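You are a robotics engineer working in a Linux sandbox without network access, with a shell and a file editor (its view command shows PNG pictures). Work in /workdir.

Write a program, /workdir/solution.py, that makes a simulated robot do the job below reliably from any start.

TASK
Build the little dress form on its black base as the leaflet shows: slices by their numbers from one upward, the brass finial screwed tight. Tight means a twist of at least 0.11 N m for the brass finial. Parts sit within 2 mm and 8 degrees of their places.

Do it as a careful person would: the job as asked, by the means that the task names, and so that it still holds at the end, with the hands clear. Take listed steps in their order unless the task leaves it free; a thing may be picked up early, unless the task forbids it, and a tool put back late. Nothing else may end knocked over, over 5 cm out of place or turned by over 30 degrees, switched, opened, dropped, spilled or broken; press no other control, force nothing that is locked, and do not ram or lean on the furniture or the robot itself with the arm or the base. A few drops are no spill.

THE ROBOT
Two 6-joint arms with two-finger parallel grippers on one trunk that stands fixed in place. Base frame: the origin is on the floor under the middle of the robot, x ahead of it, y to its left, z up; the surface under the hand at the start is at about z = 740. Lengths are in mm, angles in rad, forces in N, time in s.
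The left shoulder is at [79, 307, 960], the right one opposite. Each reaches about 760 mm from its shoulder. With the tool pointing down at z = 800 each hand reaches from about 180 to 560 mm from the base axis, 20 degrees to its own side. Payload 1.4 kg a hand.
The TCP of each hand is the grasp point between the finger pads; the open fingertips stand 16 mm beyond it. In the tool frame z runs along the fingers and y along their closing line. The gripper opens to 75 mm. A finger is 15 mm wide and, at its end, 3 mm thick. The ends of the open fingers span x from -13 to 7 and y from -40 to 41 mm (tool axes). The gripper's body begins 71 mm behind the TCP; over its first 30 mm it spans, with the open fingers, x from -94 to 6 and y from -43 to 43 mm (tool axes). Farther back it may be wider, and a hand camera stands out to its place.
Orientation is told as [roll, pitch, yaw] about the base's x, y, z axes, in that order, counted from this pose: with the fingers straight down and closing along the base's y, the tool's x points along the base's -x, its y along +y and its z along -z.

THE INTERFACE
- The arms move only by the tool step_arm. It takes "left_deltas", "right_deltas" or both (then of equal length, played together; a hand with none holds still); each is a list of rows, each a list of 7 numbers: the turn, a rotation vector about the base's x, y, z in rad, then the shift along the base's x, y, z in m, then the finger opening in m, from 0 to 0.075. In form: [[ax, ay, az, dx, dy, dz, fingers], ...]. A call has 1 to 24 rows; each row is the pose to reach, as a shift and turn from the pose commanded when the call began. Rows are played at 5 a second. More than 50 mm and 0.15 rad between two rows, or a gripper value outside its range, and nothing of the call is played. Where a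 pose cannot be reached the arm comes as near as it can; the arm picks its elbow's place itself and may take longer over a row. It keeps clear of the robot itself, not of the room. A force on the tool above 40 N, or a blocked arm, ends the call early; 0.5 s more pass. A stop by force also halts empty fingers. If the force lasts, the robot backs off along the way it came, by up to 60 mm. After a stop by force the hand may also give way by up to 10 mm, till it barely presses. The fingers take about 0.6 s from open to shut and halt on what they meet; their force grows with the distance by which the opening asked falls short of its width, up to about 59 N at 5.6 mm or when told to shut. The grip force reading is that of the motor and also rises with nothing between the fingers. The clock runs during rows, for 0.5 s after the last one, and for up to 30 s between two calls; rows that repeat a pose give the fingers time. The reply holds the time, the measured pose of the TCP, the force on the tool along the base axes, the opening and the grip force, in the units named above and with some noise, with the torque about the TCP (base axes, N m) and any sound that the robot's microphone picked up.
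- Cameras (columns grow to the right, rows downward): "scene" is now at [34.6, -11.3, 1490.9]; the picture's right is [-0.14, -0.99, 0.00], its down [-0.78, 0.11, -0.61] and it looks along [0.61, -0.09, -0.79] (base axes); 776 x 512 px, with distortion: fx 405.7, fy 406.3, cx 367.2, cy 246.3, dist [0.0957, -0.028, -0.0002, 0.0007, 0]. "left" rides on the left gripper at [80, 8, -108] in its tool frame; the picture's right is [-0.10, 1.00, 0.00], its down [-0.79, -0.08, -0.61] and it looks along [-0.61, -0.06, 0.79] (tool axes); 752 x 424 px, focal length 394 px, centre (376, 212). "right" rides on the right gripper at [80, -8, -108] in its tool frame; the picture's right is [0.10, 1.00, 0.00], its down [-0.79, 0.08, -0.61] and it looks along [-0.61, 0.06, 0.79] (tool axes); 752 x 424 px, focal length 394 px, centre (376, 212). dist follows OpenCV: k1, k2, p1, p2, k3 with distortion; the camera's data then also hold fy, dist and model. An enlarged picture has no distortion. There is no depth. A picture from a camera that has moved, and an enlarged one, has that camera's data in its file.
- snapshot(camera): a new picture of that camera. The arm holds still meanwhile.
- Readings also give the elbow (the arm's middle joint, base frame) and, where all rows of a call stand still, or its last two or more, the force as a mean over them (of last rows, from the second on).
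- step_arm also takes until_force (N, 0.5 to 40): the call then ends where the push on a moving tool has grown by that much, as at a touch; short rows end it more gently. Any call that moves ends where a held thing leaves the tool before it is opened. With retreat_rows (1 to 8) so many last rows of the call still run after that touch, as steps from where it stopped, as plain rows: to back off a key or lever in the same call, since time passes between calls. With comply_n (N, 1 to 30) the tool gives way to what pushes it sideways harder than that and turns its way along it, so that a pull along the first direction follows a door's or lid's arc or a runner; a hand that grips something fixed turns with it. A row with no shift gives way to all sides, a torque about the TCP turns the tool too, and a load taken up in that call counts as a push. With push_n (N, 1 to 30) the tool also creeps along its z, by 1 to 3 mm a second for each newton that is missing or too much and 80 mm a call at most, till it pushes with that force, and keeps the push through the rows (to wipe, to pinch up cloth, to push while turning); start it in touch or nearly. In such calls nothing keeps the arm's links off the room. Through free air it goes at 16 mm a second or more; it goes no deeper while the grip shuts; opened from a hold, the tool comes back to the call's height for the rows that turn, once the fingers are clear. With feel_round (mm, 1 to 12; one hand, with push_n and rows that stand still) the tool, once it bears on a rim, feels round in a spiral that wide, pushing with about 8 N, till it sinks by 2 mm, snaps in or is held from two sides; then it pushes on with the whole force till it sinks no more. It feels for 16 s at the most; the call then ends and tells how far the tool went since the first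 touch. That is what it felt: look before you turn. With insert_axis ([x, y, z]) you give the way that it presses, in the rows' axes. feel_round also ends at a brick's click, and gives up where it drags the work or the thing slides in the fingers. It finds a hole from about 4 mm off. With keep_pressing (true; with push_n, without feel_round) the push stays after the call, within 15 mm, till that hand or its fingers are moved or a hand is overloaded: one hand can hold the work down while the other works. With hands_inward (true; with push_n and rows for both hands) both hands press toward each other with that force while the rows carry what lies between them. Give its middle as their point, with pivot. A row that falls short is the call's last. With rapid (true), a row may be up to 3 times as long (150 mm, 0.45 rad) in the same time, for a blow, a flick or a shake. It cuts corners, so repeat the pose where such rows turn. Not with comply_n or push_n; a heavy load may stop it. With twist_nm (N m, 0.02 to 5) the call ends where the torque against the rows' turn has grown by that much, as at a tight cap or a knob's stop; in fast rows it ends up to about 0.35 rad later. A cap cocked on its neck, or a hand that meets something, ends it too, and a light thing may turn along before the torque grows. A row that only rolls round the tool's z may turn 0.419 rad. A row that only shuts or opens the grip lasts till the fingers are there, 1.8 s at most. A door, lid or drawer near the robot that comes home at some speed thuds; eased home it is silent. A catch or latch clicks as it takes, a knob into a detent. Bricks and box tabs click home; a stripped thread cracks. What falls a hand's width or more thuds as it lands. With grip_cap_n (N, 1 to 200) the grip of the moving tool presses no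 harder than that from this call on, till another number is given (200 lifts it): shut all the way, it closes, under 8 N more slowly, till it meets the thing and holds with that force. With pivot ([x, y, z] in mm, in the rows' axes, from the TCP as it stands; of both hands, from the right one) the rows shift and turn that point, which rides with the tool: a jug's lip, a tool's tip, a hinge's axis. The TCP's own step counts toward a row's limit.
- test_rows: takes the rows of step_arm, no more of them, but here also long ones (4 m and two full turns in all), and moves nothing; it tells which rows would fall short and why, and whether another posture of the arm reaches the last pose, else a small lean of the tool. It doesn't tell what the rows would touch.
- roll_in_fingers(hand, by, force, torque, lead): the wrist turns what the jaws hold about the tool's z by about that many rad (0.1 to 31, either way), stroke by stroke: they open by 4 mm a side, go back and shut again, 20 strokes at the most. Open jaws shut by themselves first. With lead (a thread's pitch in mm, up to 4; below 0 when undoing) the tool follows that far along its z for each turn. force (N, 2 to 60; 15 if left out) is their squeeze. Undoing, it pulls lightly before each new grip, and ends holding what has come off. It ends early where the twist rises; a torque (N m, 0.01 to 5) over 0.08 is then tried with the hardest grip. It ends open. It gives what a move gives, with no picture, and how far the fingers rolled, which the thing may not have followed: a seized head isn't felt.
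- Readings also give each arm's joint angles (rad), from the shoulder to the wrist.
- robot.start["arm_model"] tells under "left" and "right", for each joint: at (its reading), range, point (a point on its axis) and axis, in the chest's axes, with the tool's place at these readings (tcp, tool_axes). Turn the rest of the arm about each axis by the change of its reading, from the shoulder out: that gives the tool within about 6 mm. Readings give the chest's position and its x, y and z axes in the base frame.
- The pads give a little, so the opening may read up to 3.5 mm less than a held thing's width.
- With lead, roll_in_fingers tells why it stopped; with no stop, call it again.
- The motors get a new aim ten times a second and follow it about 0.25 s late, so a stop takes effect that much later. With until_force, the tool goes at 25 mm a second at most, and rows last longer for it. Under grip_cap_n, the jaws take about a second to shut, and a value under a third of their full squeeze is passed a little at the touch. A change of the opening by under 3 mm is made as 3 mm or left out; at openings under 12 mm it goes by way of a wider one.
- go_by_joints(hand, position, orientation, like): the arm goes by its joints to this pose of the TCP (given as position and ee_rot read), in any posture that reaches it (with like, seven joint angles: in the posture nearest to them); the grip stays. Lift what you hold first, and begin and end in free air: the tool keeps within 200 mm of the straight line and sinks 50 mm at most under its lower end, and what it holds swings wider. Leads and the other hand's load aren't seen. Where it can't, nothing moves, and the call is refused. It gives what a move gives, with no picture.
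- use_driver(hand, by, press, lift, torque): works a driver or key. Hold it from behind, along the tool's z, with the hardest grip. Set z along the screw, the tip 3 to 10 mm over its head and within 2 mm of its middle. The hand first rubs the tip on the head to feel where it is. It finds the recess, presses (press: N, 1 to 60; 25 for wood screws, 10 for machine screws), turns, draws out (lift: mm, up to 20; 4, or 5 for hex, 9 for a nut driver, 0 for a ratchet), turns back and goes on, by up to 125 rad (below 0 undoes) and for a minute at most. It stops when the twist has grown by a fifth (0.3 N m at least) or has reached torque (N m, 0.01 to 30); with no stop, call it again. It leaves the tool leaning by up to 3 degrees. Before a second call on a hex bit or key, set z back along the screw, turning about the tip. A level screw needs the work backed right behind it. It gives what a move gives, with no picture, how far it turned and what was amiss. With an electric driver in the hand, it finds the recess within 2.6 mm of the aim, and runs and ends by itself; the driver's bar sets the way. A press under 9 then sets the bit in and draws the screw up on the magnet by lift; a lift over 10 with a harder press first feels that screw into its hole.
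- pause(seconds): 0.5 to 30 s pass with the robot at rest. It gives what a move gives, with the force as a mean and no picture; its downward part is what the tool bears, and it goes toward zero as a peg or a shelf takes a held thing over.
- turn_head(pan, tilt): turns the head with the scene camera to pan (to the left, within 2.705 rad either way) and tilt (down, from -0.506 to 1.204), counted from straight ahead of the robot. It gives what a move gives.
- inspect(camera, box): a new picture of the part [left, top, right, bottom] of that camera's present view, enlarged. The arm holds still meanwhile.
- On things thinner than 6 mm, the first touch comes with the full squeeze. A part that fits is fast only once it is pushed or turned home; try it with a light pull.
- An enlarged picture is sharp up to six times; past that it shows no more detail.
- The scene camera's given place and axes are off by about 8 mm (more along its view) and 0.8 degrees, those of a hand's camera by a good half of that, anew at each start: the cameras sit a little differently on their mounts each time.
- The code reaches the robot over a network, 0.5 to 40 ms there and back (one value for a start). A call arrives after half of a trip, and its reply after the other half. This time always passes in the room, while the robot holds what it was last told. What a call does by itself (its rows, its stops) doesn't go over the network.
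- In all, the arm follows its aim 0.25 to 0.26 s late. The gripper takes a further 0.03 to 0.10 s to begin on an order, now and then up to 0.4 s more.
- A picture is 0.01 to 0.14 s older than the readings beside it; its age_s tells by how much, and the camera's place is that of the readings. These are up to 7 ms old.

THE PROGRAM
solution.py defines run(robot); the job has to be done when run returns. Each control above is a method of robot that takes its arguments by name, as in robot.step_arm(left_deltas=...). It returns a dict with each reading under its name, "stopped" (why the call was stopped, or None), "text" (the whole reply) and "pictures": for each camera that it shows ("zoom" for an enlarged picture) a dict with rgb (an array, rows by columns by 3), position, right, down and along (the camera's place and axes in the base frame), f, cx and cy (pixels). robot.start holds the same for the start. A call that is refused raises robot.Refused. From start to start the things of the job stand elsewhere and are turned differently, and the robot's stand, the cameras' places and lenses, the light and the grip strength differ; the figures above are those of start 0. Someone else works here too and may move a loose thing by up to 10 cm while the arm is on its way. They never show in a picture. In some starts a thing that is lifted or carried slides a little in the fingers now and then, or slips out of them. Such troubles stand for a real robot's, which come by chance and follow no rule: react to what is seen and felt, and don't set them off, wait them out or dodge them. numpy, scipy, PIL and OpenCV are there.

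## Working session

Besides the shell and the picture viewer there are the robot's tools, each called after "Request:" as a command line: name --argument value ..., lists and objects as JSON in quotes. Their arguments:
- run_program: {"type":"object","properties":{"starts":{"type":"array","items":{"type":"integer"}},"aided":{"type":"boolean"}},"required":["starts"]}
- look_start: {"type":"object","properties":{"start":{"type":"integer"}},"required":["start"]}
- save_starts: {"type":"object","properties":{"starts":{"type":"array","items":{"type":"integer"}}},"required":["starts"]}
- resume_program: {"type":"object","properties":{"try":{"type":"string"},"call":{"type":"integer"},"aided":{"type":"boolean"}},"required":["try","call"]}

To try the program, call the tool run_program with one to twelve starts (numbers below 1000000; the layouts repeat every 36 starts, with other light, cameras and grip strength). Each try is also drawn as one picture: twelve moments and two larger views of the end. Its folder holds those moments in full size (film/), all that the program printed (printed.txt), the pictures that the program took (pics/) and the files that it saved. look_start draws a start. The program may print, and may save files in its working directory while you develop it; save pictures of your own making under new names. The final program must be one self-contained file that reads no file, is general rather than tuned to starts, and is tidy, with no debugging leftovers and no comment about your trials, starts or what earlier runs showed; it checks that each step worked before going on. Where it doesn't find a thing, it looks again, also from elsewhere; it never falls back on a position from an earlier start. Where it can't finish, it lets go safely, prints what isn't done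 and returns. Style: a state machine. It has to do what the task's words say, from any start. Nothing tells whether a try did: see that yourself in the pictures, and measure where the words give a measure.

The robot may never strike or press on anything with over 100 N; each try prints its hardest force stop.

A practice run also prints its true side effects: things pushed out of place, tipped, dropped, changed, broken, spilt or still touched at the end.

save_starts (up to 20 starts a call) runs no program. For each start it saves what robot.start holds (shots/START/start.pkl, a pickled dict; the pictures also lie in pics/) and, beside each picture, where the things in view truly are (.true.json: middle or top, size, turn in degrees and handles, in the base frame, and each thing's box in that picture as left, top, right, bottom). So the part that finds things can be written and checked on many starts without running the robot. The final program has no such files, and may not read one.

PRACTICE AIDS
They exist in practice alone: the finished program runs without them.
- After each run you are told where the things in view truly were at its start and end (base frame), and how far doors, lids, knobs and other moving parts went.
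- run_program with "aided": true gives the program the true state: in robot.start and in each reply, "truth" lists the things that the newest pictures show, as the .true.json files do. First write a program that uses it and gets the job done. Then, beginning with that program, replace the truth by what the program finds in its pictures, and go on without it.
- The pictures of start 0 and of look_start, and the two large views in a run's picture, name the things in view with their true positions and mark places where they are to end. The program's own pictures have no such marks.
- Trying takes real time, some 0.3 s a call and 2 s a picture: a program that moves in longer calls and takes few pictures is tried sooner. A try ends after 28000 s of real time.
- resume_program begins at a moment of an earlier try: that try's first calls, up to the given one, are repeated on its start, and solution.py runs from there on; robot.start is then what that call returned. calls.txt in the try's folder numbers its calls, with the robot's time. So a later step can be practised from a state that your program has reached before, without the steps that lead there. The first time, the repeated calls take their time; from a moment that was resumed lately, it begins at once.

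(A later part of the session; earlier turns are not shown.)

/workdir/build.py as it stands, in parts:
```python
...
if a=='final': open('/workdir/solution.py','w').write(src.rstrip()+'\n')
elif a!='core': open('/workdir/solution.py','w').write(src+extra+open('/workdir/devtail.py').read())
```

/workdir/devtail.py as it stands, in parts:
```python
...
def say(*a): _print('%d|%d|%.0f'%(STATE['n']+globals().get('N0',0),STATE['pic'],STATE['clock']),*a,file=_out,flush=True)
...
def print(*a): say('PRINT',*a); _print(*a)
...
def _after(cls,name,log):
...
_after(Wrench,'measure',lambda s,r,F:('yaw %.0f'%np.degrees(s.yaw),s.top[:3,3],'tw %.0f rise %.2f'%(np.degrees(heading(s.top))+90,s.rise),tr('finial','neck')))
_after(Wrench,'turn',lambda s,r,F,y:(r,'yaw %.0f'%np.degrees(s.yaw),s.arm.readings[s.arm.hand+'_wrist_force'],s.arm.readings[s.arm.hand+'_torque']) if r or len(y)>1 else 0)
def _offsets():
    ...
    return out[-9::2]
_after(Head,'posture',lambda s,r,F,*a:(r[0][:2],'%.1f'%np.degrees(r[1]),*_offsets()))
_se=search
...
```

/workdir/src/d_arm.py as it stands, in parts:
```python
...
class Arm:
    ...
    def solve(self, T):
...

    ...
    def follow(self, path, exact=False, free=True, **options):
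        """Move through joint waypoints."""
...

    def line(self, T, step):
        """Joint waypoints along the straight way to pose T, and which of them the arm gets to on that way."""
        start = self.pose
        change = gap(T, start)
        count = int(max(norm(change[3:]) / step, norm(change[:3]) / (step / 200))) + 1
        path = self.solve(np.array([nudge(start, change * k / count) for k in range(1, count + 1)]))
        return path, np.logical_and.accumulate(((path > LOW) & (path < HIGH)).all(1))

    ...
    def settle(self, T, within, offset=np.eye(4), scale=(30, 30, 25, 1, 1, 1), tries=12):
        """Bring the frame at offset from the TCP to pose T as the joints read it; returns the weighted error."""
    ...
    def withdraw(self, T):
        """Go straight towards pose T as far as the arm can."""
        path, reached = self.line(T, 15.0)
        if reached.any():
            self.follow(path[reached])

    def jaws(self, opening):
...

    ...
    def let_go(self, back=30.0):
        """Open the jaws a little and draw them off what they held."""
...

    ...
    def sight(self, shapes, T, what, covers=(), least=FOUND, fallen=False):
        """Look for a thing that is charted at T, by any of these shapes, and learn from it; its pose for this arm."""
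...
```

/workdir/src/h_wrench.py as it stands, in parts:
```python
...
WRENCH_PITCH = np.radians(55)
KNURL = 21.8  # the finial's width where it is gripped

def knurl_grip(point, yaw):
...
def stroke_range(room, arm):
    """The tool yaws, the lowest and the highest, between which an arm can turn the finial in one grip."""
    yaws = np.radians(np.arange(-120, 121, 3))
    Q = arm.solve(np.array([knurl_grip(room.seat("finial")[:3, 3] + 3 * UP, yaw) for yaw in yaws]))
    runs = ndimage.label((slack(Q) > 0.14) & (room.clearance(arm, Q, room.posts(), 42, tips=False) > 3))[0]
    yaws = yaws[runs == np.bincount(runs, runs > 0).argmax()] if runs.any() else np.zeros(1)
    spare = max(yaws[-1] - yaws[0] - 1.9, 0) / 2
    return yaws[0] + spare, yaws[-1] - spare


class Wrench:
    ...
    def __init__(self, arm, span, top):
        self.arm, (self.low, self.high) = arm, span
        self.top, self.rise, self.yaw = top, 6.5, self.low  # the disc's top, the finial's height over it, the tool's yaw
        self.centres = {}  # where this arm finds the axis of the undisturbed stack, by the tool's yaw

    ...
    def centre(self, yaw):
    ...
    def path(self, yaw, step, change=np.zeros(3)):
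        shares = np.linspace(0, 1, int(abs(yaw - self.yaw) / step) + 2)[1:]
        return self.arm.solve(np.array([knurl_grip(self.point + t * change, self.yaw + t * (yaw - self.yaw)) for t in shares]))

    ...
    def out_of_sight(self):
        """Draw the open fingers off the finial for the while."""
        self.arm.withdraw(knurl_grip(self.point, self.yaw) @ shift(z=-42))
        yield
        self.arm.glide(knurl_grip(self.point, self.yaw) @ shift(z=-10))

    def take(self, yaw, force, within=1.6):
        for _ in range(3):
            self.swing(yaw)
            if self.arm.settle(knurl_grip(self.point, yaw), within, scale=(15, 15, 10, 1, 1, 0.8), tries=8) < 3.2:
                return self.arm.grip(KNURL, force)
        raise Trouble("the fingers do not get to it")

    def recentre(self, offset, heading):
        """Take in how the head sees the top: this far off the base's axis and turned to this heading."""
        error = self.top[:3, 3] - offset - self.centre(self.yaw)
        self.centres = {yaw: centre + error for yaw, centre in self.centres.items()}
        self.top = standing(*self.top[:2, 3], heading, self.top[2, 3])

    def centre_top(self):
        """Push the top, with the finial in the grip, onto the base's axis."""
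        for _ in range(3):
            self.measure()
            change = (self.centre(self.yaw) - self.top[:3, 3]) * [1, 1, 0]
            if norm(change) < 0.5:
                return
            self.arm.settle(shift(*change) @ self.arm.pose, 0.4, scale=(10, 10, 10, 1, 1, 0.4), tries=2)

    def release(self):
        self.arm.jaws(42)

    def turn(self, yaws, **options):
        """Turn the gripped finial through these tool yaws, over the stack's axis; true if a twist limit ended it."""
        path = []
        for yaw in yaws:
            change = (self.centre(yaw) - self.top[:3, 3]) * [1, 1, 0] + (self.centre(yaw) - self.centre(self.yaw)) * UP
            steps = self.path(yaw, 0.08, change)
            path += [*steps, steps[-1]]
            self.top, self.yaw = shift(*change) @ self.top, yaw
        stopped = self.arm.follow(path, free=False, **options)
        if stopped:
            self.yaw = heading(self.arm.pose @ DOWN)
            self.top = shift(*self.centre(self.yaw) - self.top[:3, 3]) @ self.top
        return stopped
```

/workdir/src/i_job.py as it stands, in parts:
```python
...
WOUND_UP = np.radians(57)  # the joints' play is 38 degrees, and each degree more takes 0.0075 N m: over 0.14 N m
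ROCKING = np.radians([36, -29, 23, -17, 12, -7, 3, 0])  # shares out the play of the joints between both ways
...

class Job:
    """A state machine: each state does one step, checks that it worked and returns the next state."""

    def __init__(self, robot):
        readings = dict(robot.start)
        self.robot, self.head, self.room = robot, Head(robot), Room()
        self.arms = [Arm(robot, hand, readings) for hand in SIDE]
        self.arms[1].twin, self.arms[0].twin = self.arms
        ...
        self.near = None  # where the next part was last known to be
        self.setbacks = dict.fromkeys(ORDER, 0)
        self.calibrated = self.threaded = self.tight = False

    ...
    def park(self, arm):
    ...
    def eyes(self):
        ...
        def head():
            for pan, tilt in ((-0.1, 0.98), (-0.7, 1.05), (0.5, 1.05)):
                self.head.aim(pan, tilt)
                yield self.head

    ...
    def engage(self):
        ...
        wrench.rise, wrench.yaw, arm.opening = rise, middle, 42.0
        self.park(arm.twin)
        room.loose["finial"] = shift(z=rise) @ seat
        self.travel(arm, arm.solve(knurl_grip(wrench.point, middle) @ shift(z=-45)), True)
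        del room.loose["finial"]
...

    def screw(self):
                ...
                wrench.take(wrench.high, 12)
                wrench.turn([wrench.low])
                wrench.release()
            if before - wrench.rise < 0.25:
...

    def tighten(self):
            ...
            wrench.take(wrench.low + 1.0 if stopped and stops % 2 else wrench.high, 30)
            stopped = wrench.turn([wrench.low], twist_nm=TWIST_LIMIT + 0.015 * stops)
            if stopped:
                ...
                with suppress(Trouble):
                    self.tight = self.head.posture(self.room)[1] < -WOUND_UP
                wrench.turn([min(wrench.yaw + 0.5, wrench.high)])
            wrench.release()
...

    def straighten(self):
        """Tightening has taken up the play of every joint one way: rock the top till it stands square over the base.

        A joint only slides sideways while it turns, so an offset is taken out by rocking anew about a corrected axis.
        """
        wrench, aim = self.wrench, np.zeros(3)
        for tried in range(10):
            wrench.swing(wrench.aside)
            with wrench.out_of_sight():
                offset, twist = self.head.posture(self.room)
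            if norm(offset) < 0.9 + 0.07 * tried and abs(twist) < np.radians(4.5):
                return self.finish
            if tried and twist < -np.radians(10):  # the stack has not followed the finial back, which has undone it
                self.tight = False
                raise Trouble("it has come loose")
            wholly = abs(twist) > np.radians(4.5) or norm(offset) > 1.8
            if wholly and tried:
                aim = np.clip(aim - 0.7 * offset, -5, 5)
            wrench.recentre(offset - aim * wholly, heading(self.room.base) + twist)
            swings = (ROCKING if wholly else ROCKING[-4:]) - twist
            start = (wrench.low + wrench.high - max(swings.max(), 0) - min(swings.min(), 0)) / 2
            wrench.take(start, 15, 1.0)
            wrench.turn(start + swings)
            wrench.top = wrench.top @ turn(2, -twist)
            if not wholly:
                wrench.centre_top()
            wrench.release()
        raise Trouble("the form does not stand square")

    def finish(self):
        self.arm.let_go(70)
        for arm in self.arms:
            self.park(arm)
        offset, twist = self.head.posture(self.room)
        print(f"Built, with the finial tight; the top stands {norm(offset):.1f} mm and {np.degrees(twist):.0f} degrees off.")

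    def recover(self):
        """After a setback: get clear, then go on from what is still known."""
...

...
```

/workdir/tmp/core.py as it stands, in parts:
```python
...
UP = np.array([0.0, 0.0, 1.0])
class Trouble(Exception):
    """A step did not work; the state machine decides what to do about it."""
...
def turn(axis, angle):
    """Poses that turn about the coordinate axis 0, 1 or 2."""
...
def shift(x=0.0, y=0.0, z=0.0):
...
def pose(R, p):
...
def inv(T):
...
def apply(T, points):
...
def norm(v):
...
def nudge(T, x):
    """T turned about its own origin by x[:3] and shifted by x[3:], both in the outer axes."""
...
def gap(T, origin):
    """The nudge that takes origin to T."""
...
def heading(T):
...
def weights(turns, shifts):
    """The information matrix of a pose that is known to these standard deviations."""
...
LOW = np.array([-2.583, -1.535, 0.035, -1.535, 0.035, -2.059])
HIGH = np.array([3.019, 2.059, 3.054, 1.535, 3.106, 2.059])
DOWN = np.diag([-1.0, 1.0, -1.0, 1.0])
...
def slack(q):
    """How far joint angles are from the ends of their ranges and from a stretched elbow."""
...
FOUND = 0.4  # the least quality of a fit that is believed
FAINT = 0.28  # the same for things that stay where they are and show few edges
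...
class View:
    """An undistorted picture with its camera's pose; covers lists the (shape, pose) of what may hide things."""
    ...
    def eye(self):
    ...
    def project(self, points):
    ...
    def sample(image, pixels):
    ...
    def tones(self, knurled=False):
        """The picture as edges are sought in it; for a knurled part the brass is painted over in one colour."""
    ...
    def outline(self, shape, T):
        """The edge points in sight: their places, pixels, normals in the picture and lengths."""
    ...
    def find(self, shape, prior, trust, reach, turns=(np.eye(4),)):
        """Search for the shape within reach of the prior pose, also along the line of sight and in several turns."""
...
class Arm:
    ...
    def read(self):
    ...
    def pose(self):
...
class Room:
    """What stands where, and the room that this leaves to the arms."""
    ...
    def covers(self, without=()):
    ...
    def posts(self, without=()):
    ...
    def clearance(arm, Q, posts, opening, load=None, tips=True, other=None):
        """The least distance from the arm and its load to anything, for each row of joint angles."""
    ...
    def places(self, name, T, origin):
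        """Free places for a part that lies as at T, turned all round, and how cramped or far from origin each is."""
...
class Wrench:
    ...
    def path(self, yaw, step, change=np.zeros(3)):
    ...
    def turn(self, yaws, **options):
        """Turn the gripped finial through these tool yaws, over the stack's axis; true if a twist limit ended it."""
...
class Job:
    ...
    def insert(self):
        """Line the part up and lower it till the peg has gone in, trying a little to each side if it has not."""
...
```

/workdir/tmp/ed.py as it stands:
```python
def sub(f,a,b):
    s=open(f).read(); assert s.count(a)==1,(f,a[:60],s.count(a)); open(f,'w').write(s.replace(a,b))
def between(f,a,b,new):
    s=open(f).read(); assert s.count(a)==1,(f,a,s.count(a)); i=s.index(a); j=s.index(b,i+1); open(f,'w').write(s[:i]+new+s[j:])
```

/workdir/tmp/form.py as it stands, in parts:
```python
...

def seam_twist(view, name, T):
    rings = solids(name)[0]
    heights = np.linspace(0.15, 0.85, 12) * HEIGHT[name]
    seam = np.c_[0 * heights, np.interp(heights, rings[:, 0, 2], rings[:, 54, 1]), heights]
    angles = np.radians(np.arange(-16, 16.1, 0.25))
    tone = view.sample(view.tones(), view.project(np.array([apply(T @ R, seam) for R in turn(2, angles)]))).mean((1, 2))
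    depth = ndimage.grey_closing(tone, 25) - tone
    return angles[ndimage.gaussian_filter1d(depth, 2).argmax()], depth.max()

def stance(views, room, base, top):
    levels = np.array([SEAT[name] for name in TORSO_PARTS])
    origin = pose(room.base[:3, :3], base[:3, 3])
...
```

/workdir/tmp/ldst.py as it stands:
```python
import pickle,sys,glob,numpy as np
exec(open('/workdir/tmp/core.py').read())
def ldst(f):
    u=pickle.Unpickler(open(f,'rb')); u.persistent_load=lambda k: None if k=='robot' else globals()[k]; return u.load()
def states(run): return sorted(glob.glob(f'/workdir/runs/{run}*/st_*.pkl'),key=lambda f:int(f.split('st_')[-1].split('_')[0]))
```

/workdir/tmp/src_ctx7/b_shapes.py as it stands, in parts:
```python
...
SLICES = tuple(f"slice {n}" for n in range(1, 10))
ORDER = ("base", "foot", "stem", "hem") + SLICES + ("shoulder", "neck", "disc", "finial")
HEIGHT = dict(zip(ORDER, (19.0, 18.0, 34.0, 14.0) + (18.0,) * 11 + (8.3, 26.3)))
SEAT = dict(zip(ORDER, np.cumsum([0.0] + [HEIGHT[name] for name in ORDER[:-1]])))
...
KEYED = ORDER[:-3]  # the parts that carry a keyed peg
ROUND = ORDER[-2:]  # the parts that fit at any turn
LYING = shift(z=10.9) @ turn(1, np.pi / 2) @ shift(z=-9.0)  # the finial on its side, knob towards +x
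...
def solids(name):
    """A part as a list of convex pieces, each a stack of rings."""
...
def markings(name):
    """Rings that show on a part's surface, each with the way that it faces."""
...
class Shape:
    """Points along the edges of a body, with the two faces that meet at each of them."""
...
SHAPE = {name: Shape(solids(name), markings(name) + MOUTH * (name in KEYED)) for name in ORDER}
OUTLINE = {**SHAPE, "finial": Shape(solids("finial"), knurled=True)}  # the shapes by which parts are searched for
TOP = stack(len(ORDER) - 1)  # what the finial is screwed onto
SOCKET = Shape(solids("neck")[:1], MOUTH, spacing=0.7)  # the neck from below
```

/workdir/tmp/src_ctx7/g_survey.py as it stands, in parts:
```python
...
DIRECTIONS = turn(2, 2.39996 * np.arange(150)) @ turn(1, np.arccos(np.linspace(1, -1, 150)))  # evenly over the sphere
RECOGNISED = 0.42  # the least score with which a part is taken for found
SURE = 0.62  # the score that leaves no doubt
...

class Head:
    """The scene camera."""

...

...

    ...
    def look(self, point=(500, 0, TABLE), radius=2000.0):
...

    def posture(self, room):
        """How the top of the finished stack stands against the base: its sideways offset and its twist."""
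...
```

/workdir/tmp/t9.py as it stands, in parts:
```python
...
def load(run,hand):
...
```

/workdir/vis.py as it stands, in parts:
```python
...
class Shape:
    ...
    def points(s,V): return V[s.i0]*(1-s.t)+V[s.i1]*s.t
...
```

```bash
cd /workdir && cp -r src tmp/src_ctx8 && python3 - <<'E'
import sys; sys.path.insert(0,'tmp')
from ed import *
f='src/b_shapes.py'
sub(f,'''SOCKET = Shape(''','''WAIST = Shape(solids("slice 5")[:1], markings("slice 5"))  # its wall alone, for its rims don't show in the stack
WAIST.usable = abs(WAIST.points[:, 2] - HEIGHT["slice 5"] / 2) < HEIGHT["slice 5"] / 2 - 0.5
SOCKET = Shape(''')
sub(f,'''ROUND = ORDER[-2:]''','''BODY = SLICES + ("shoulder",)  # the parts with a seam down their front
ROUND = ORDER[-2:]''')
f='src/g_survey.py'
s=open(f).read(); i=s.index('    def posture(self, room):')
s=s[:i]+'''    def crown(self, room):
        """A close view of the top of the finished stack, and the pose in which it shows the top."""
        seat = room.seat("finial")
        view = self.look(apply(seat, [0, 0, -25]), 65)
        view.covers = [(SHAPE["finial"], seat)]
        top = view.find(TOP, seat, UPRIGHT, 12, turn(2, np.radians(np.arange(-80, 41, 8))))
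        if top.quality < FAINT:
            raise Trouble("the top of the form is not to be seen")
        return view, top.pose

    def posture(self, room):
        """For each part of the finished body, from below: its twist against the base and its offset along x and y."""
        lower = self.look(room.base[:3, 3], 75)
        lower.covers = room.covers()
        base = lower.find(SHAPE["base"], room.base, UPRIGHT, 6)
        origin = pose(room.base[:3, :3], base.pose[:3, 3]) if base.quality > FOUND else room.base
        upper, top = self.crown(room)
        finial, crown = upper.find(OUTLINE["finial"], shift(z=0.5) @ top, UPRIGHT, 3), gap(top, origin)[2:5]
        if finial.quality > 0.55:
            crown[1:] = (crown[1:] + gap(finial.pose, origin)[3:5]) / 2
        joints_below, waist = np.array([ORDER.index(name) for name in BODY]), BODY.index("slice 5")
        rows = np.outer(joints_below / joints_below[-1], crown)

        def at(index):
            return nudge(origin @ shift(z=SEAT[BODY[index]]), np.r_[0, 0, rows[index], 0])

        for _ in range(2):
            lower.covers = [(SHAPE[BODY[index]], at(index)) for index in range(waist + 1, len(BODY))]
            fit = lower.find(WAIST, at(waist), weights([0.002, 0.002, 0.02], [2, 2, 0.05]), 3)
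            if fit.quality > FAINT:
                stations = np.array([[0, 0], gap(fit.pose, origin)[3:5], crown[1:]])
                rows[:, 1:] = np.array([np.interp(joints_below, np.r_[0, joints_below[[waist, -1]]], axis)
                                        for axis in stations.T]).T
            rows[:, 0] += [seam_twist(upper if index > waist else lower, name, at(index))
                           for index, name in enumerate(BODY)]
        return rows


'''
s=s.replace('''class Head:
''','''def seam_twist(view, name, T):
    """How much farther than pose T a part of the body is turned, to judge by the dark seam down its front."""
    rings, heights = solids(name)[0], np.linspace(0.15, 0.85, 12) * HEIGHT[name]
    seam = np.c_[0 * heights, np.interp(heights, rings[:, 0, 2], rings[:, 3 * rings.shape[1] // 4, 1]), heights]
    angles = np.radians(np.arange(-16, 16.1, 0.25))
    tone = view.sample(view.tones(), view.project([apply(T @ R, seam) for R in turn(2, angles)])).mean((1, 2))
    return angles[ndimage.gaussian_filter1d(ndimage.grey_closing(tone, 25) - tone, 2).argmax()]


class Head:
''')
s=s.replace('''RECOGNISED = 0.42''','''OUTLOOKS = ((-0.1, 0.98), (-0.7, 1.05), (0.5, 1.05))  # the head's pan and tilt; it is levelled in the first
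UPRIGHT = weights([0.004, 0.004, 0.3], [4, 4, 0.05])  # what is known of the pose of a part in the stack
RECOGNISED = 0.42''')
open(f,'w').write(s)
E
python3 build.py core; cd tmp; cat > t16.py <<'E'
from ldst import *
np.set_printoptions(precision=1,suppress=True,linewidth=220)
D=pickle.load(open('post.pkl','rb')); ALL=[]
for run,cs in D.items():
    E=[];Wd=[]
    for pic,base,vs,T,bp,tp in cs:
        if any(k not in T for k in BODY+('neck','disc')) or T['shoulder'][0]<-45: continue
        T['base']=np.r_[0,np.round((base[:2,3]-[45,10])/50)*50+[45,10]]
        views=[View(dict(rgb=r,f=f,cx=c[0]+.5,cy=c[1]+.5),cam) for r,f,c,cam in vs]
        room=Room(); room.base=base; room.built=len(ORDER)-1
        h=Head.__new__(Head); it=iter(views); h.look=lambda *a: next(it)
        try: S=h.posture(room)
        except Trouble as e: print('  ',pic,e); continue
        tr=np.array([T[n]-np.r_[0,T['base'][1:]] for n in BODY]); tr[-1,1:]=(T['neck'][1:]+T['disc'][1:]+T['shoulder'][1:])/3-T['base'][1:]
        e=S*[180/np.pi,1,1]-tr
        if len(sys.argv)>1 and sys.argv[1] in run: print('  ',pic,e[:,0],e[[2,4,7,9],1],e[[2,4,7,9],2])
        (Wd if T['shoulder'][0]<-25 else E).append(e)
    E=np.array(E); ALL.append(E)
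    print(run,len(E),'tw',E[...,0].mean(0),'max %.1f'%abs(E[...,0]).max(),'x',E[:,[2,4,7,9],1].mean(0),'y',E[:,[2,4,7,9],2].mean(0),'wedge',[w[-3:,0].mean().round(1).item() for w in Wd])
A=np.concatenate(ALL); print(A.mean(0).T); print(A.std(0).T); print(abs(A).max(0).T)
E
python3 t16.py
```

```text
040_start2 7 tw [ 2.   1.4  1.   0.8  0.3 -0.3 -0.1 -0.2 -1.4 -2.4] max 3.4 x [ 0.1 -0.2 -0.  -0.1] y [ 0.1 -0.4 -0.6 -0.9] wedge [-3.0]
040_start5 3 tw [ 3.   2.3  1.7  1.5  2.2  2.5  1.9  1.8  0.5 -1.6] max 3.1 x [ 0.1 -0.5  0.3 -0.2] y [ 1.2  0.8  0.5 -0.1] wedge [-0.4]
040_start6 6 tw [ 1.8  2.4  2.2  1.9  1.6  2.3  2.5  2.3  0.9 -0. ] max 3.8 x [ 0.8 -0.1  1.3  0.5] y [ 0.8  0.4  0.9 -0.1] wedge [-1.5, -1.9]
040_start7 6 tw [ 2.   1.5  0.9  0.4  0.   0.1 -0.8 -0.8 -1.4 -2.1] max 3.9 x [0.6 0.2 0.3 0.1] y [ 0.1 -0.1 -0.5 -0.5] wedge [-2.4, -2.5]
040_start8 6 tw [ 0.4  0.8  0.4  0.2 -0.3  0.7  0.8  1.2  0.7  0.3] max 1.8 x [ 0.4 -0.1  0.9  0.1] y [0.3 0.4 0.9 0.5] wedge [0.7]
040_start11 10 tw [1.7 2.1 1.5 1.4 0.9 1.6 1.6 1.8 0.6 0.1] max 3.2 x [0.4 0.1 0.8 0.2] y [1.2 1.1 1.1 0.4] wedge [-0.6, -0.8, 0.0]
040_start1 14 tw [ 2.4  1.9  0.8  0.7  0.1  0.5  0.5  0.4 -0.6 -1.1] max 4.2 x [ 0.  -0.1  0.7  0.1] y [ 0.3 -0.4 -0.  -0.3] wedge [-1.2, -3.3, -1.8, -1.0]
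040_start9 5 tw [ 3.   2.7  2.1  2.5  1.   1.2  0.8  1.6  0.  -1.2] max 3.2 x [-0.  -0.6  0.6 -0.6] y [ 1.1  0.7 -0.1 -0.1] wedge [-2.2]
039_start0 2 tw [2.4 2.3 2.  2.3 1.7 3.  1.6 2.4 0.7 0.6] max 3.1 x [0.7 0.1 0.5 0.1] y [1.6 0.9 1.3 0.5] wedge [0.6, 0.7]
   398 the top of the form is not to be seen
039_start4 7 tw [ 1.  -0.   0.  -0.3 -0.4 -0.6  0.6  0.1  0.  -0. ] max 2.6 x [-0.3  0.1  0.4 -0. ] y [-0.9 -1.1 -0.6 -0.9] wedge [-1.3, -2.2]
039_start10 4 tw [2.6 2.4 1.6 1.  0.7 1.5 1.2 1.1 0.7 1. ] max 3.1 x [ 0.3 -0.2  0.6  0.1] y [0.8 0.3 0.6 0. ] wedge [0.3, -0.2]
[[ 1.9  1.7  1.2  1.   0.5  0.9  0.8  0.9 -0.1 -0.7]
 [ 0.3  0.3  0.2  0.1 -0.1 -0.   0.2  0.6  0.3  0. ]
 [ 0.8  0.7  0.5  0.3  0.1  0.3  0.2  0.2 -0.2 -0.2]]
[[1.  1.  1.1 1.2 1.3 1.3 1.1 1.1 1.  1.3]
 [0.4 0.4 0.5 0.4 0.4 0.4 0.5 0.5 0.5 0.3]
 [0.5 0.7 0.8 0.9 0.8 0.8 0.8 0.8 0.8 0.5]]
[[4.2 4.  3.  3.  2.9 3.8 3.2 3.3 2.4 3.9]
 [1.3 1.4 1.2 0.9 0.7 1.  1.3 2.  1.3 0.9]
 [1.9 1.8 1.8 1.9 2.1 1.9 1.8 1.7 1.9 1.2]]
```

```bash
cd /workdir/tmp; cat > t17.py <<'E'
from ldst import *
np.set_printoptions(precision=1,suppress=True,linewidth=220)
D=pickle.load(open('post.pkl','rb'))
for run,cs in D.items():
    out=[]
    for pic,base,vs,T,bp,tp in cs[1:4]:
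        v=[View(dict(rgb=r,f=f,cx=c[0]+.5,cy=c[1]+.5),cam) for r,f,c,cam in vs][0]
        room=Room(); room.base=base; room.built=len(ORDER)-1; v.covers=room.covers()
        a=v.find(SHAPE['base'],base,UPRIGHT,6); b=v.find(SHAPE['base'],a.pose,weights([0.004,0.004,0.3],[8,8,8]),2)
        p=v.eye+(b.pose[:3,3]-v.eye)*(base[2,3]-v.eye[2])/(b.pose[2,3]-v.eye[2])
        out.append(np.r_[(a.pose-base)[:2,3],(p-a.pose[:3,3])[:2],b.pose[2,3]-base[2,3],100*a.quality,100*b.quality])
    print(run,base[:3,3],np.mean(out,0))
import cv2
ims=[]
for run in ('040_start11','039_start4'):
    pic,base,vs,T,bp,tp=D[run][2]
    r,f,c,cam=vs[0]; v=View(dict(rgb=r,f=f,cx=c[0]+.5,cy=c[1]+.5),cam); room=Room(); room.base=base; room.built=len(ORDER)-1; v.covers=room.covers()
    a=v.find(SHAPE['base'],base,UPRIGHT,6); im=r.copy()
    for x,y in v.outline(SHAPE['base'],a.pose)[1]: im[int(round(y)),int(round(x))]=(255,0,0)
    v.covers=[]
    for x,y in v.outline(WAIST,shift(z=SEAT['slice 5'])@a.pose)[1]:
        if 0<=y<im.shape[0]-1: im[int(round(y)),int(round(x))]=(0,0,255)
    ims.append(im)
cv2.imwrite('m1.png',np.hstack(ims)[...,::-1])
E
python3 t17.py
```

```text
040_start2 [487.8  20.2 740. ] [ 0.2  0.3 -0.  -0.4 -2.  48.6 55.1]
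040_start5 [497.4 -94.4 740. ] [-0.1  0.  -0.   0.   0.8 46.7 47.7]
040_start6 [ 496.1 -154.1  740. ] [ 0.3 -0.1 -0.2 -0.3 -2.4 43.1 48.9]
040_start7 [393.3 -90.6 740. ] [ 0.1 -0.  -0.  -0.   0.4 43.8 45.1]
040_start8 [437.2 -98.8 740. ] [ 0.6 -0.4 -0.1 -0.  -4.1 45.7 50.7]
040_start11 [ 436.5 -149.1  740. ] [ 0.3 -0.7 -0.1  0.4 -4.2 49.  51.4]
040_start1 [492.6  18.1 740. ] [ 0.3  0.2 -0.  -0.1  1.7 51.7 57.2]
040_start9 [ 434.4 -192.7  740. ] [ 0.3 -0.   0.   0.4 -2.6 41.5 45.5]
039_start0 [ 511.3 -138.9  740. ] [-0.1 -0.4  0.3 -0.2 -2.5 39.6 45.7]
039_start4 [396.2 151.8 740. ] [ 0.1  0.4  0.1  0.   1.8 50.1 55. ]
039_start10 [435.2   3.3 740. ] [ 0.   0.2  0.1 -0.1  3.2 45.1 52. ]
```

View /workdir/tmp/m1.png

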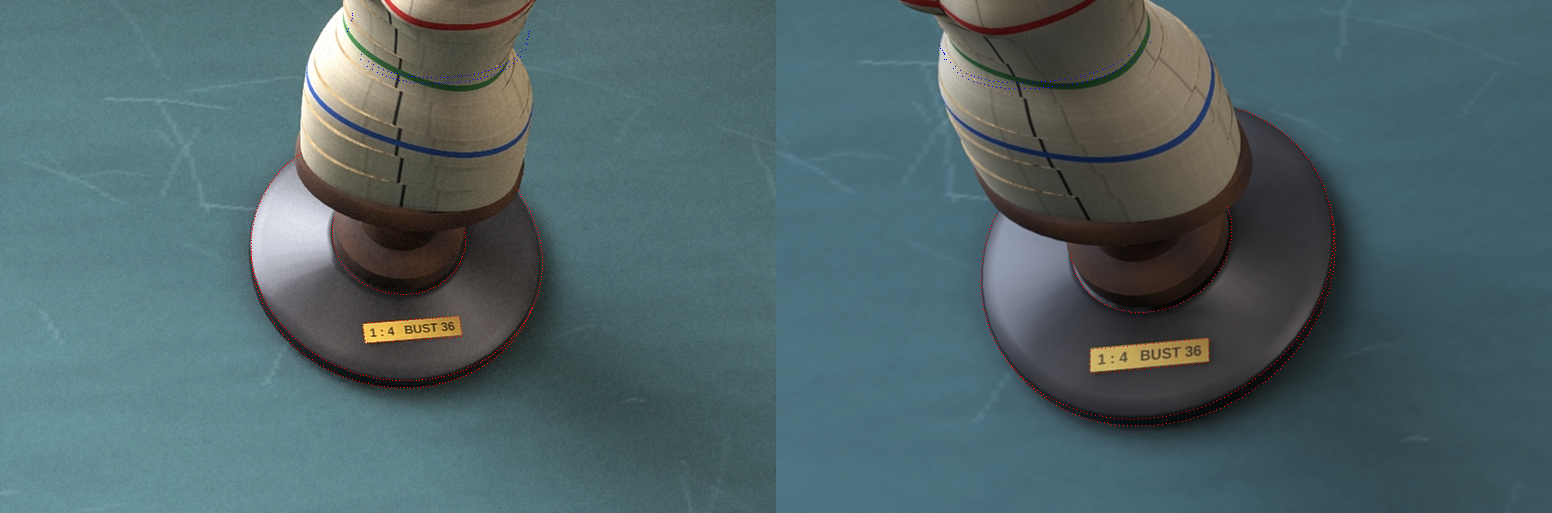

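```bash
cd /workdir && python3 - <<'E'
import sys; sys.path.insert(0,'tmp')
from ed import *
f='src/d_arm.py'
sub(f,'''    def line(self, T, step):
        """Joint waypoints along the straight way to pose T, and which of them the arm gets to on that way."""''','''    def line(self, T, step, margin=0.0):
        """Joint waypoints along the straight way to pose T, and which of them the arm gets to on that way."""''')
sub(f,"((path > LOW) & (path < HIGH)).all(1))","((path > LOW + margin) & (path < HIGH - margin)).all(1))")
sub(f,"path, reached = self.line(T, 15.0)","path, reached = self.line(T, 15.0, 0.06)")
f='src/h_wrench.py'
between(f,'''    Q = arm.solve(np.array([knurl_grip(room.seat''','''    yaws = yaws[runs ==''','''    grips = np.array([knurl_grip(room.seat("finial")[:3, 3] + 3 * UP, yaw) for yaw in yaws])
    Q, clear = arm.solve(grips), arm.solve(grips @ shift(z=-CLEAR))
    easy = (slack(Q) > 0.14) & (slack(clear) > 0.08) & (Q[:, 2] > 0.85)  # a stretched elbow makes fine moves jumpy
    runs = ndimage.label(easy & (room.clearance(arm, Q, room.posts(), 42, tips=False) > 3))[0]
''')
sub(f,'''KNURL = 21.8''','''CLEAR = 42.0  # how far the hand draws back to let the head see the finial
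KNURL = 21.8''')
sub(f,"self.arm.withdraw(knurl_grip(self.point, self.yaw) @ shift(z=-42))","self.arm.withdraw(knurl_grip(self.point, self.yaw) @ shift(z=-CLEAR))")
sub(f,'''        self.centres = {}  # where''','''        self.hold = np.eye(4)  # how the grip that was got differs from the one that was meant
        self.centres = {}  # where''')
sub(f,'''        return self.arm.solve(np.array([knurl_grip(self.point + t * change, self.yaw + t * (yaw - self.yaw)) for t in shares]))''',
'''        grips = [knurl_grip(self.point + t * change, self.yaw + t * (yaw - self.yaw)) for t in shares]
        return self.arm.solve(np.array(grips) @ self.hold)''')
between(f,'''    def take(self''','''    def recentre''','''    def take(self, yaw, force, within=1.6):
        for _ in range(3):
            self.swing(yaw)
            grip = knurl_grip(self.point, yaw)
            if self.arm.settle(grip, within, scale=(15, 15, 10, 1, 1, 1.1), tries=8) < 3.0:
                hold = shift(*(inv(grip) @ self.arm.pose)[:3, 3] * [1, 0, 1])
                self.arm.grip(KNURL, force)
                self.hold = hold
                return
        raise Trouble("the fingers do not get to it")

''')
s=open(f).read(); i=s.index('    def centre_top(self):')
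s=s[:i]+'''    def release(self):
        self.hold = np.eye(4)
        self.arm.jaws(42)

    def turn(self, yaw, **options):
        """Turn the gripped finial to this tool yaw, over the stack's axis; true if a twist limit ended it."""
        change = (self.centre(yaw) - self.top[:3, 3]) * [1, 1, 0] + (self.centre(yaw) - self.centre(self.yaw)) * UP
        path = self.path(yaw, 0.08, change)
        self.top, self.yaw = shift(*change) @ self.top, yaw
        stopped = self.arm.follow([*path, path[-1]], free=False, **options)
        if stopped:
            self.yaw = heading(self.arm.pose @ DOWN)
            self.top = shift(*self.centre(self.yaw) - self.top[:3, 3]) @ self.top
        return stopped


'''
open(f,'w').write(s)
f='src/i_job.py'
sub(f,'''            for pan, tilt in ((-0.1, 0.98), (-0.7, 1.05), (0.5, 1.05)):
                self.head.aim(pan, tilt)''','''            for pan, tilt in OUTLOOKS:
                self.head.aim(pan, tilt)''')
sub(f,"wrench.turn([wrench.low])\n","wrench.turn(wrench.low)\n")
sub(f,"wrench.turn([wrench.low], twist_nm","wrench.turn(wrench.low, twist_nm")
sub(f,"wrench.turn([min(wrench.yaw + 0.5, wrench.high)])","wrench.turn(min(wrench.yaw + 0.5, wrench.high))")
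sub(f,"self.tight = self.head.posture(self.room)[1] < -WOUND_UP","self.tight = gap(self.head.crown(self.room)[1], self.room.base)[2] < -WOUND_UP")
sub(f,'''        self.park(arm.twin)
        room.loose["finial"]''','''        self.park(arm.twin)
        self.head.aim(*OUTLOOKS[0])
        room.loose["finial"]''')
between(f,'''    def straighten(self):''','''    def recover(self):''','''    def straighten(self):
        """Tightening has taken up the play of every joint one way: rock the top till the form stands square.

        A joint only slides sideways while it turns, so an offset is taken out by rocking anew about a corrected axis.
        """
        wrench, aim = self.wrench, np.zeros(3)
        for tried in range(8):
            wrench.swing(wrench.aside)
            with wrench.out_of_sight():
                rows = self.head.posture(self.room)
            if misfit(rows) < 1 + 0.02 * self.rockings:
                return self.finish
            twist, offset = rows[-2:, 0].mean(), np.r_[rows[-1, 1:], 0]
            if tried:
                aim = np.clip(aim - np.r_[rows[-4:, 1:].mean(0), 0] * max(0.7 / tried, 0.3), -3, 3)
            wrench.recentre(offset - aim, heading(self.room.base) + twist)
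            swings = ROCKING - twist * (1.1 if twist < -0.4 else 1.0)
            start = (wrench.low + wrench.high - max(swings.max(), 0) - min(swings.min(), 0)) / 2
            wrench.take(start, 25, 1.0)
            for swing in swings:
                wrench.turn(start + swing, exact=swing == swings[-1])
            wrench.top, self.rockings = wrench.top @ turn(2, -twist), self.rockings + 1
            wrench.release()
        raise Trouble("the form does not stand square")

    def finish(self):
        """Get clear and check the form once more."""
        self.arm.let_go(70)
        for arm in self.arms:
            self.park(arm)
        rows = self.head.posture(self.room)
        if misfit(rows) > 1.25 + 0.02 * self.rockings:
            raise Trouble("the form does not stand square")
        print(f"Built, with the finial tight; the parts are within {norm(rows[:, 1:]).max():.1f} mm and "
              f"{np.degrees(abs(rows[:, 0]).max()):.0f} degrees of their places.")

''')
sub(f,'''class Job:
''','''def misfit(rows):
    """How far the form's posture is from square, as a share of what is let pass; that leaves room for errors of sight."""
    twists, offsets = np.degrees(rows[:, 0]), norm(rows[:, 1:])
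    return max(abs(twists).max() / 5.5, abs(twists[-2:].mean()) / 3.2, offsets.max() / 1.5, offsets[-1] / 1.0)


class Job:
''')
sub(f,'''        self.calibrated = self.threaded''','''        self.rockings = 0
        self.calibrated = self.threaded''')
f='devtail.py'
sub(f,"if r or len(y)>1 else 0)","if r else 0)")
sub(f,"_after(Head,'posture',lambda s,r,F,*a:(r[0][:2],'%.1f'%np.degrees(r[1]),*_offsets()))",
"""_after(Head,'posture',lambda s,r,F,*a:('mis %.2f'%misfit(r),'tw',np.degrees(r[[2,4,6,8,9],0]).round().astype(int),'w',r[4,1:],'t',r[-1,1:],*_offsets()))
_after(Head,'crown',lambda s,r,F,room:('%.0f'%np.degrees(gap(r[1],room.base)[2]),) if gap(r[1],room.base)[2]<-.8 else 0)""")
E
cat > exp/st.py <<'E'
def patch(job):
    job.rockings=0; job.wrench.hold=np.eye(4)
    job.wrench.low,job.wrench.high=stroke_range(job.room,job.arm)
    fin=job.finish; count=[0]
    def finish():
        count[0]+=1
        if count[0]<5:
            say('ACCEPTED; disturb'); w=job.wrench
            w.take(w.high-.3,25); w.turn(w.high-.3-.65); w.release(); return job.straighten
        return fin()
    job.finish=finish
E
python3 build.py resume 040_start11 972 exp/st.py; grep -n "def follow" -A14 src/d_arm.py | head -20
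```

```text
/workdir/runs/040_start11/st_972_finial_straighten.pkl
163:    def follow(self, path, exact=False, free=True, **options):
164-        """Move through joint waypoints."""
165-        anchor, lead, commands = self.q, self.command - self.q, []
166-        for q in path:
167-            moves = abs(q - anchor) > 0.0015
168-            down, up = self.friction(q)
169-            lead = np.where(moves, np.where(q > anchor, up, down), lead)
170-            anchor = np.where(moves, q, anchor)
171-            commands.append(anchor + lead)
172-        self.stuck = np.zeros((2, 6))
173-        return self.arrive(commands, anchor, free) if exact else self.play(commands, **options)
174-
175-    def line(self, T, step, margin=0.0):
176-        """Joint waypoints along the straight way to pose T, and which of them the arm gets to on that way."""
177-        start = self.pose
--
263:    def follow_load(self, view, loose=False):
264-        """Find the held part anew in a picture of this hand's camera; loose if it may have shifted a good deal."""
265-        name, shape = self.load[0], SHAPE[self.load[0]]
266-        if self.width < 5:
```

```bash
cd /workdir && python3 - <<'E'
import sys; sys.path.insert(0,'tmp')
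from ed import *
f='src/i_job.py'
sub(f,"twist, offset = rows[-2:, 0].mean(), np.r_[rows[-1, 1:], 0]","twist, offset = 1.1 * rows[-2:, 0].mean(), np.r_[rows[-1, 1:], 0]  # the neck's")
sub(f,"swings = ROCKING - twist * (1.1 if twist < -0.4 else 1.0)","swings = ROCKING - twist")
sub(f,"misfit(rows) < 1 + 0.02 * self.rockings","misfit(rows) < min(1 + 0.02 * self.rockings, 1.3)")
sub(f,"misfit(rows) > 1.25 + 0.02 * self.rockings","misfit(rows) > min(1.25 + 0.02 * self.rockings, 1.45)")
E
cat > exp/st.py <<'E'
def patch(job):
    job.rockings=0; job.wrench.hold=np.eye(4)
    job.wrench.low,job.wrench.high=stroke_range(job.room,job.arm)
    fin=Job.finish; count=[0]
    def finish(job):
        count[0]+=1; job.rockings=0
        if count[0]<5:
            say('ACCEPTED; disturb'); w=job.wrench
            w.take(w.high-.3,25); w.turn(w.high-.3-.65); w.release(); return job.straighten
        return fin(job)
    Job.finish=finish
E
python3 build.py resume 040_start11 972 exp/st.py
```

```text
/workdir/runs/040_start11/st_972_finial_straighten.pkl
```

Request:
resume_program --try "040_start11" --call 972 --aided true

```text
start 11: the program ran to its end; ended at 2346 s after 543 calls; force stops 0; side effects: none; picture: runs/042_start11/film.png
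truly, at the start (base frame, mm): bun foot middle [537.0, -32.0, 754.0], turned -9.0 degrees; turned stem middle [587.0, -208.0, 762.0], turned 159.0 degrees; hem plate middle [314.0, -171.0, 751.0], turned -74.0 degrees; form slice middle [437.0, -407.0, 753.0], turned 140.0 degrees; form slice middle [315.0, 54.0, 753.0], turned 144.0 degrees; form slice middle [337.0, -421.0, 753.0], turned 87.0 degrees; form slice middle [588.0, 60.0, 753.0], turned 15.0 degrees; form slice middle [489.0, -264.0, 753.0], turned 10.0 degrees; form slice middle [476.0, 120.0, 753.0], turned -74.0 degrees; form slice middle [564.0, -454.0, 753.0], turned -78.0 degrees; form slice middle [460.0, 17.0, 753.0], turned 85.0 degrees; form slice middle [327.0, -289.0, 753.0], turned -179.0 degrees; shoulder piece middle [381.0, 263.0, 753.0], turned -158.0 degrees; form neck middle [411.0, -541.0, 757.0], turned -124.0 degrees; neck disc middle [402.0, 120.0, 744.0], turned -75.0 degrees; brass finial middle [354.0, -585.0, 750.0], turned -115.0 degrees
truly, at the end (base frame, mm): bun foot middle [445.0, -140.0, 773.0], turned -90.0 degrees; turned stem middle [444.0, -141.0, 799.0], turned -90.0 degrees; hem plate middle [444.0, -141.0, 822.0], turned -90.0 degrees; form slice middle [445.0, -141.0, 838.0], turned -88.0 degrees; form slice middle [446.0, -141.0, 856.0], turned -88.0 degrees; form slice middle [446.0, -141.0, 874.0], turned -90.0 degrees; form slice middle [445.0, -141.0, 892.0], turned -90.0 degrees; form slice middle [443.0, -141.0, 910.0], turned -91.0 degrees; form slice middle [443.0, -141.0, 928.0], turned -90.0 degrees; form slice middle [440.0, -141.0, 946.0], turned -91.0 degrees; form slice middle [440.0, -141.0, 964.0], turned -88.0 degrees; form slice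 middle [442.0, -141.0, 982.0], turned -90.0 degrees; shoulder piece middle [446.0, -141.0, 1000.0], turned -90.0 degrees; form neck middle [445.0, -141.0, 1021.0], turned -90.0 degrees; neck disc middle [445.0, -141.0, 1027.0], turned 9.0 degrees; brass finial middle [445.0, -141.0, 1045.0], turned 101.0 degrees
Built, with the finial tight; the parts are within 1.4 mm and 4 degrees of their places.
```

```bash
cd /workdir; grep -v ' measure\| grip ' runs/042_start11/dev.txt | cut -c1-200
```

```text
972|0|0 -- straighten
977|3|1428  posture 50 46 76 88 84 mis 11.26 tw [-18 -24 -29 -35 -37] w [1.1 1.6] t [2.9 2.3] s5:46,62,-23 s7:46,62,-29 s9:48,62,-34 nk:48,62,-39 fl:48,62,151
1003|7|1474  posture 45 42 67 82 85 mis 2.81 tw [-1 -5 -4 -2 -3] w [-1.2 -2.3] t [ 0.  -2.8] s5:44,57,-3 s7:44,57,-3 s9:44,57,-2 nk:45,57,-3 fl:45,57,187
1022|11|1508  posture 45 44 71 90 89 mis 1.53 tw [-2 -7 -2 -5 -5] w [-1.3  0.1] t [ 0.3 -0.8] s5:43,60,-6 s7:44,59,-3 s9:44,59,-5 nk:45,59,-5 fl:45,59,185
1043|15|1544  posture 46 42 70 89 89 mis 1.02 tw [-1 -4  0  1  0] w [-1.5 -0.3] t [-0.5 -0.8] s5:43,59,-3 s7:43,59,-2 s9:43,58,0 nk:44,59,-1 fl:44,59,189
1044|15|1546 ACCEPTED; disturb
1049|16|1554 -- straighten
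1054|19|1559  posture 46 44 62 88 90 mis 10.07 tw [-12 -18 -24 -31 -34] w [0.5 1.2] t [2.2 0.9] s5:45,60,-19 s7:46,60,-25 s9:47,61,-30 nk:47,61,-36 fl:47,61,155
1079|23|1602  posture 46 41 73 83 83 mis 2.51 tw [ 0 -4 -1 -3 -3] w [-1.5 -0.3] t [-0.7 -2.4] s5:43,58,-6 s7:43,58,-3 s9:43,57,-4 nk:44,57,-4 fl:44,57,186
1103|27|1642  posture 44 43 70 84 85 mis 2.29 tw [-1  0 -1  0 -2] w [-1.7 -0.9] t [-0.5 -2.2] s5:43,58,-1 s7:43,58,-2 s9:44,57,-1 nk:44,57,-1 fl:44,57,189
1121|31|1674  posture 45 45 72 83 88 mis 0.92 tw [ 3 -2  1 -1  0] w [-1.1 -0.1] t [0.9 0.2] s5:43,60,-1 s7:44,59,1 s9:45,60,-1 nk:45,60,-1 fl:45,60,190
1122|31|1676 ACCEPTED; disturb
1133|32|1692 -- straighten
1138|35|1697  posture 46 44 62 85 87 mis 10.37 tw [-15 -22 -27 -32 -34] w [0.5 0.7] t [2.6 1.3] s5:45,61,-20 s7:47,61,-26 s9:47,61,-32 nk:47,61,-34 fl:47,61,156
1159|39|1735  posture 44 40 78 81 85 mis 2.94 tw [-2 -6 -2 -4 -5] w [-0.7 -2.8] t [ 0.1 -2.9] s5:44,58,-5 s7:44,57,-3 s9:44,58,-5 nk:45,58,-4 fl:45,58,186
1178|43|1769  posture 50 41 76 85 83 mis 1.50 tw [ 2 -1  0  1 -2] w [-1.4  0.3] t [-0.5 -1.4] s5:43,59,-2 s7:43,59,-2 s9:44,58,0 nk:44,58,0 fl:44,58,190
1197|47|1802  posture 46 48 70 89 87 mis 1.09 tw [ 3 -1  0 -1 -2] w [-1.4  0.9] t [-0.5 -0.2] s5:43,60,-3 s7:44,59,-1 s9:44,60,0 nk:44,59,-1 fl:44,59,189
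1216|51|1835  posture 48 42 62 83 85 mis 1.65 tw [ 3 -1  0 -1 -2] w [-0.6  1. ] t [ 1.5 -0.6] s5:44,60,-2 s7:45,59,-1 s9:45,59,-1 nk:46,59,-1 fl:46,59,190
1236|55|1870  posture 47 40 71 84 84 mis 1.19 tw [ 2  0  1  0 -2] w [-1.3  1.2] t [ 0.4 -0.6] s5:43,60,-1 s7:44,59,-1 s9:45,59,0 nk:45,59,0 fl:45,59,190
1255|59|1904  posture 49 44 66 84 87 mis 1.10 tw [-1 -2  0 -1  0] w [-1.   0.8] t [0.6 0.9] s5:44,60,-1 s7:45,60,0 s9:45,60,-1 nk:45,61,0 fl:45,61,190
1256|59|1905 ACCEPTED; disturb
1266|60|1920 -- straighten
1271|63|1925  posture 45 46 75 86 87 mis 10.47 tw [-15 -21 -27 -32 -35] w [0.6 1.1] t [2.4 1.8] s5:45,61,-20 s7:47,61,-26 s9:47,62,-31 nk:47,62,-37 fl:47,62,154
1295|67|1967  posture 46 40 79 86 82 mis 2.69 tw [-2 -3 -1 -2 -2] w [-1.8 -1. ] t [-0.7 -2.6] s5:43,58,-5 s7:43,57,-3 s9:44,57,-4 nk:44,57,-3 fl:44,57,187
1318|71|2006  posture 44 44 76 85 87 mis 4.14 tw [-2 -4 -7 -7 -9] w [-1.9 -2.6] t [-1.5 -3.8] s5:43,57,-5 s7:43,56,-8 s9:43,57,-7 nk:43,57,-8 fl:43,57,183
1337|75|2041  posture 48 40 75 84 87 mis 1.54 tw [ 0  0  1  0 -1] w [-1.2  2. ] t [0.4 1.3] s5:43,61,-2 s7:44,61,0 s9:44,61,0 nk:45,61,0 fl:45,61,191
1355|79|2072  posture 46 41 76 88 85 mis 1.95 tw [ 1  1  3  0 -1] w [-1.7  2.4] t [0.3 0.8] s5:43,61,-1 s7:44,60,1 s9:44,61,0 nk:45,61,0 fl:45,61,191
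1374|83|2106  posture 45 40 67 81 87 mis 1.57 tw [ 2 -2 -1 -2 -2] w [-0.5  0.2] t [ 1.5 -0.4] s5:44,60,-1 s7:45,60,0 s9:45,59,-2 nk:46,59,-1 fl:46,59,189
1396|87|2144  posture 50 40 69 86 87 mis 0.88 tw [ 0 -4 -1 -2 -2] w [-1.1  0.8] t [ 0.6 -0.1] s5:44,60,-3 s7:44,60,-1 s9:45,60,-2 nk:45,60,-2 fl:45,60,189
1397|87|2145 ACCEPTED; disturb
1402|88|2154 -- straighten
1407|91|2158  posture 49 46 72 85 88 mis 10.35 tw [-15 -21 -26 -32 -34] w [0.5 1.3] t [2.4 2.1] s5:45,61,-19 s7:47,61,-26 s9:47,62,-31 nk:47,62,-36 fl:47,62,154
1429|95|2198  posture 46 42 72 82 85 mis 3.54 tw [-3 -4 -3 -6 -5] w [-1.2 -2.6] t [ 0.3 -3.5] s5:43,57,-2 s7:44,57,-2 s9:44,57,-5 nk:45,56,-4 fl:45,56,187
1448|99|2231  posture 45 42 76 83 89 mis 1.33 tw [ 1 -1  2  0  1] w [-1.4 -0.9] t [-0.  -1.3] s5:43,60,1 s7:44,59,2 s9:44,59,0 nk:44,59,1 fl:45,59,192
1470|103|2268  posture 48 41 65 83 87 mis 1.25 tw [ 1 -3 -1 -2 -2] w [-0.9  1.1] t [0.5 1.1] s5:44,61,-1 s7:44,61,-1 s9:44,61,-1 nk:45,61,0 fl:45,61,190
1489|107|2301  posture 45 46 77 85 88 mis 1.31 tw [ 0  0  2  0 -1] w [-1.5  1.3] t [-1.2 -0.1] s5:43,60,-1 s7:44,59,1 s9:44,60,0 nk:43,60,0 fl:43,60,191
1508|111|2334  posture 46 44 69 83 90 mis 0.91 tw [ 0 -2  0  1  1] w [-1.3 -0.3] t [ 0.2 -0.4] s5:43,59,-1 s7:44,59,-1 s9:44,59,0 nk:45,59,0 fl:45,59,191
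1509|111|2336 -- finish
1515|113|2346  posture 47 45 66 82 89 mis 0.93 tw [ 0 -2  0  1  1] w [-1.3 -0.4] t [ 0.3 -0.4] s5:43,59,-1 s7:44,59,-1 s9:44,59,0 nk:45,59,0 fl:45,59,191
1515|113|2346 PRINT Built, with the finial tight; the parts are within 1.4 mm and 4 degrees of their places.
1515|113|2346 real 2945 cpu 28
```

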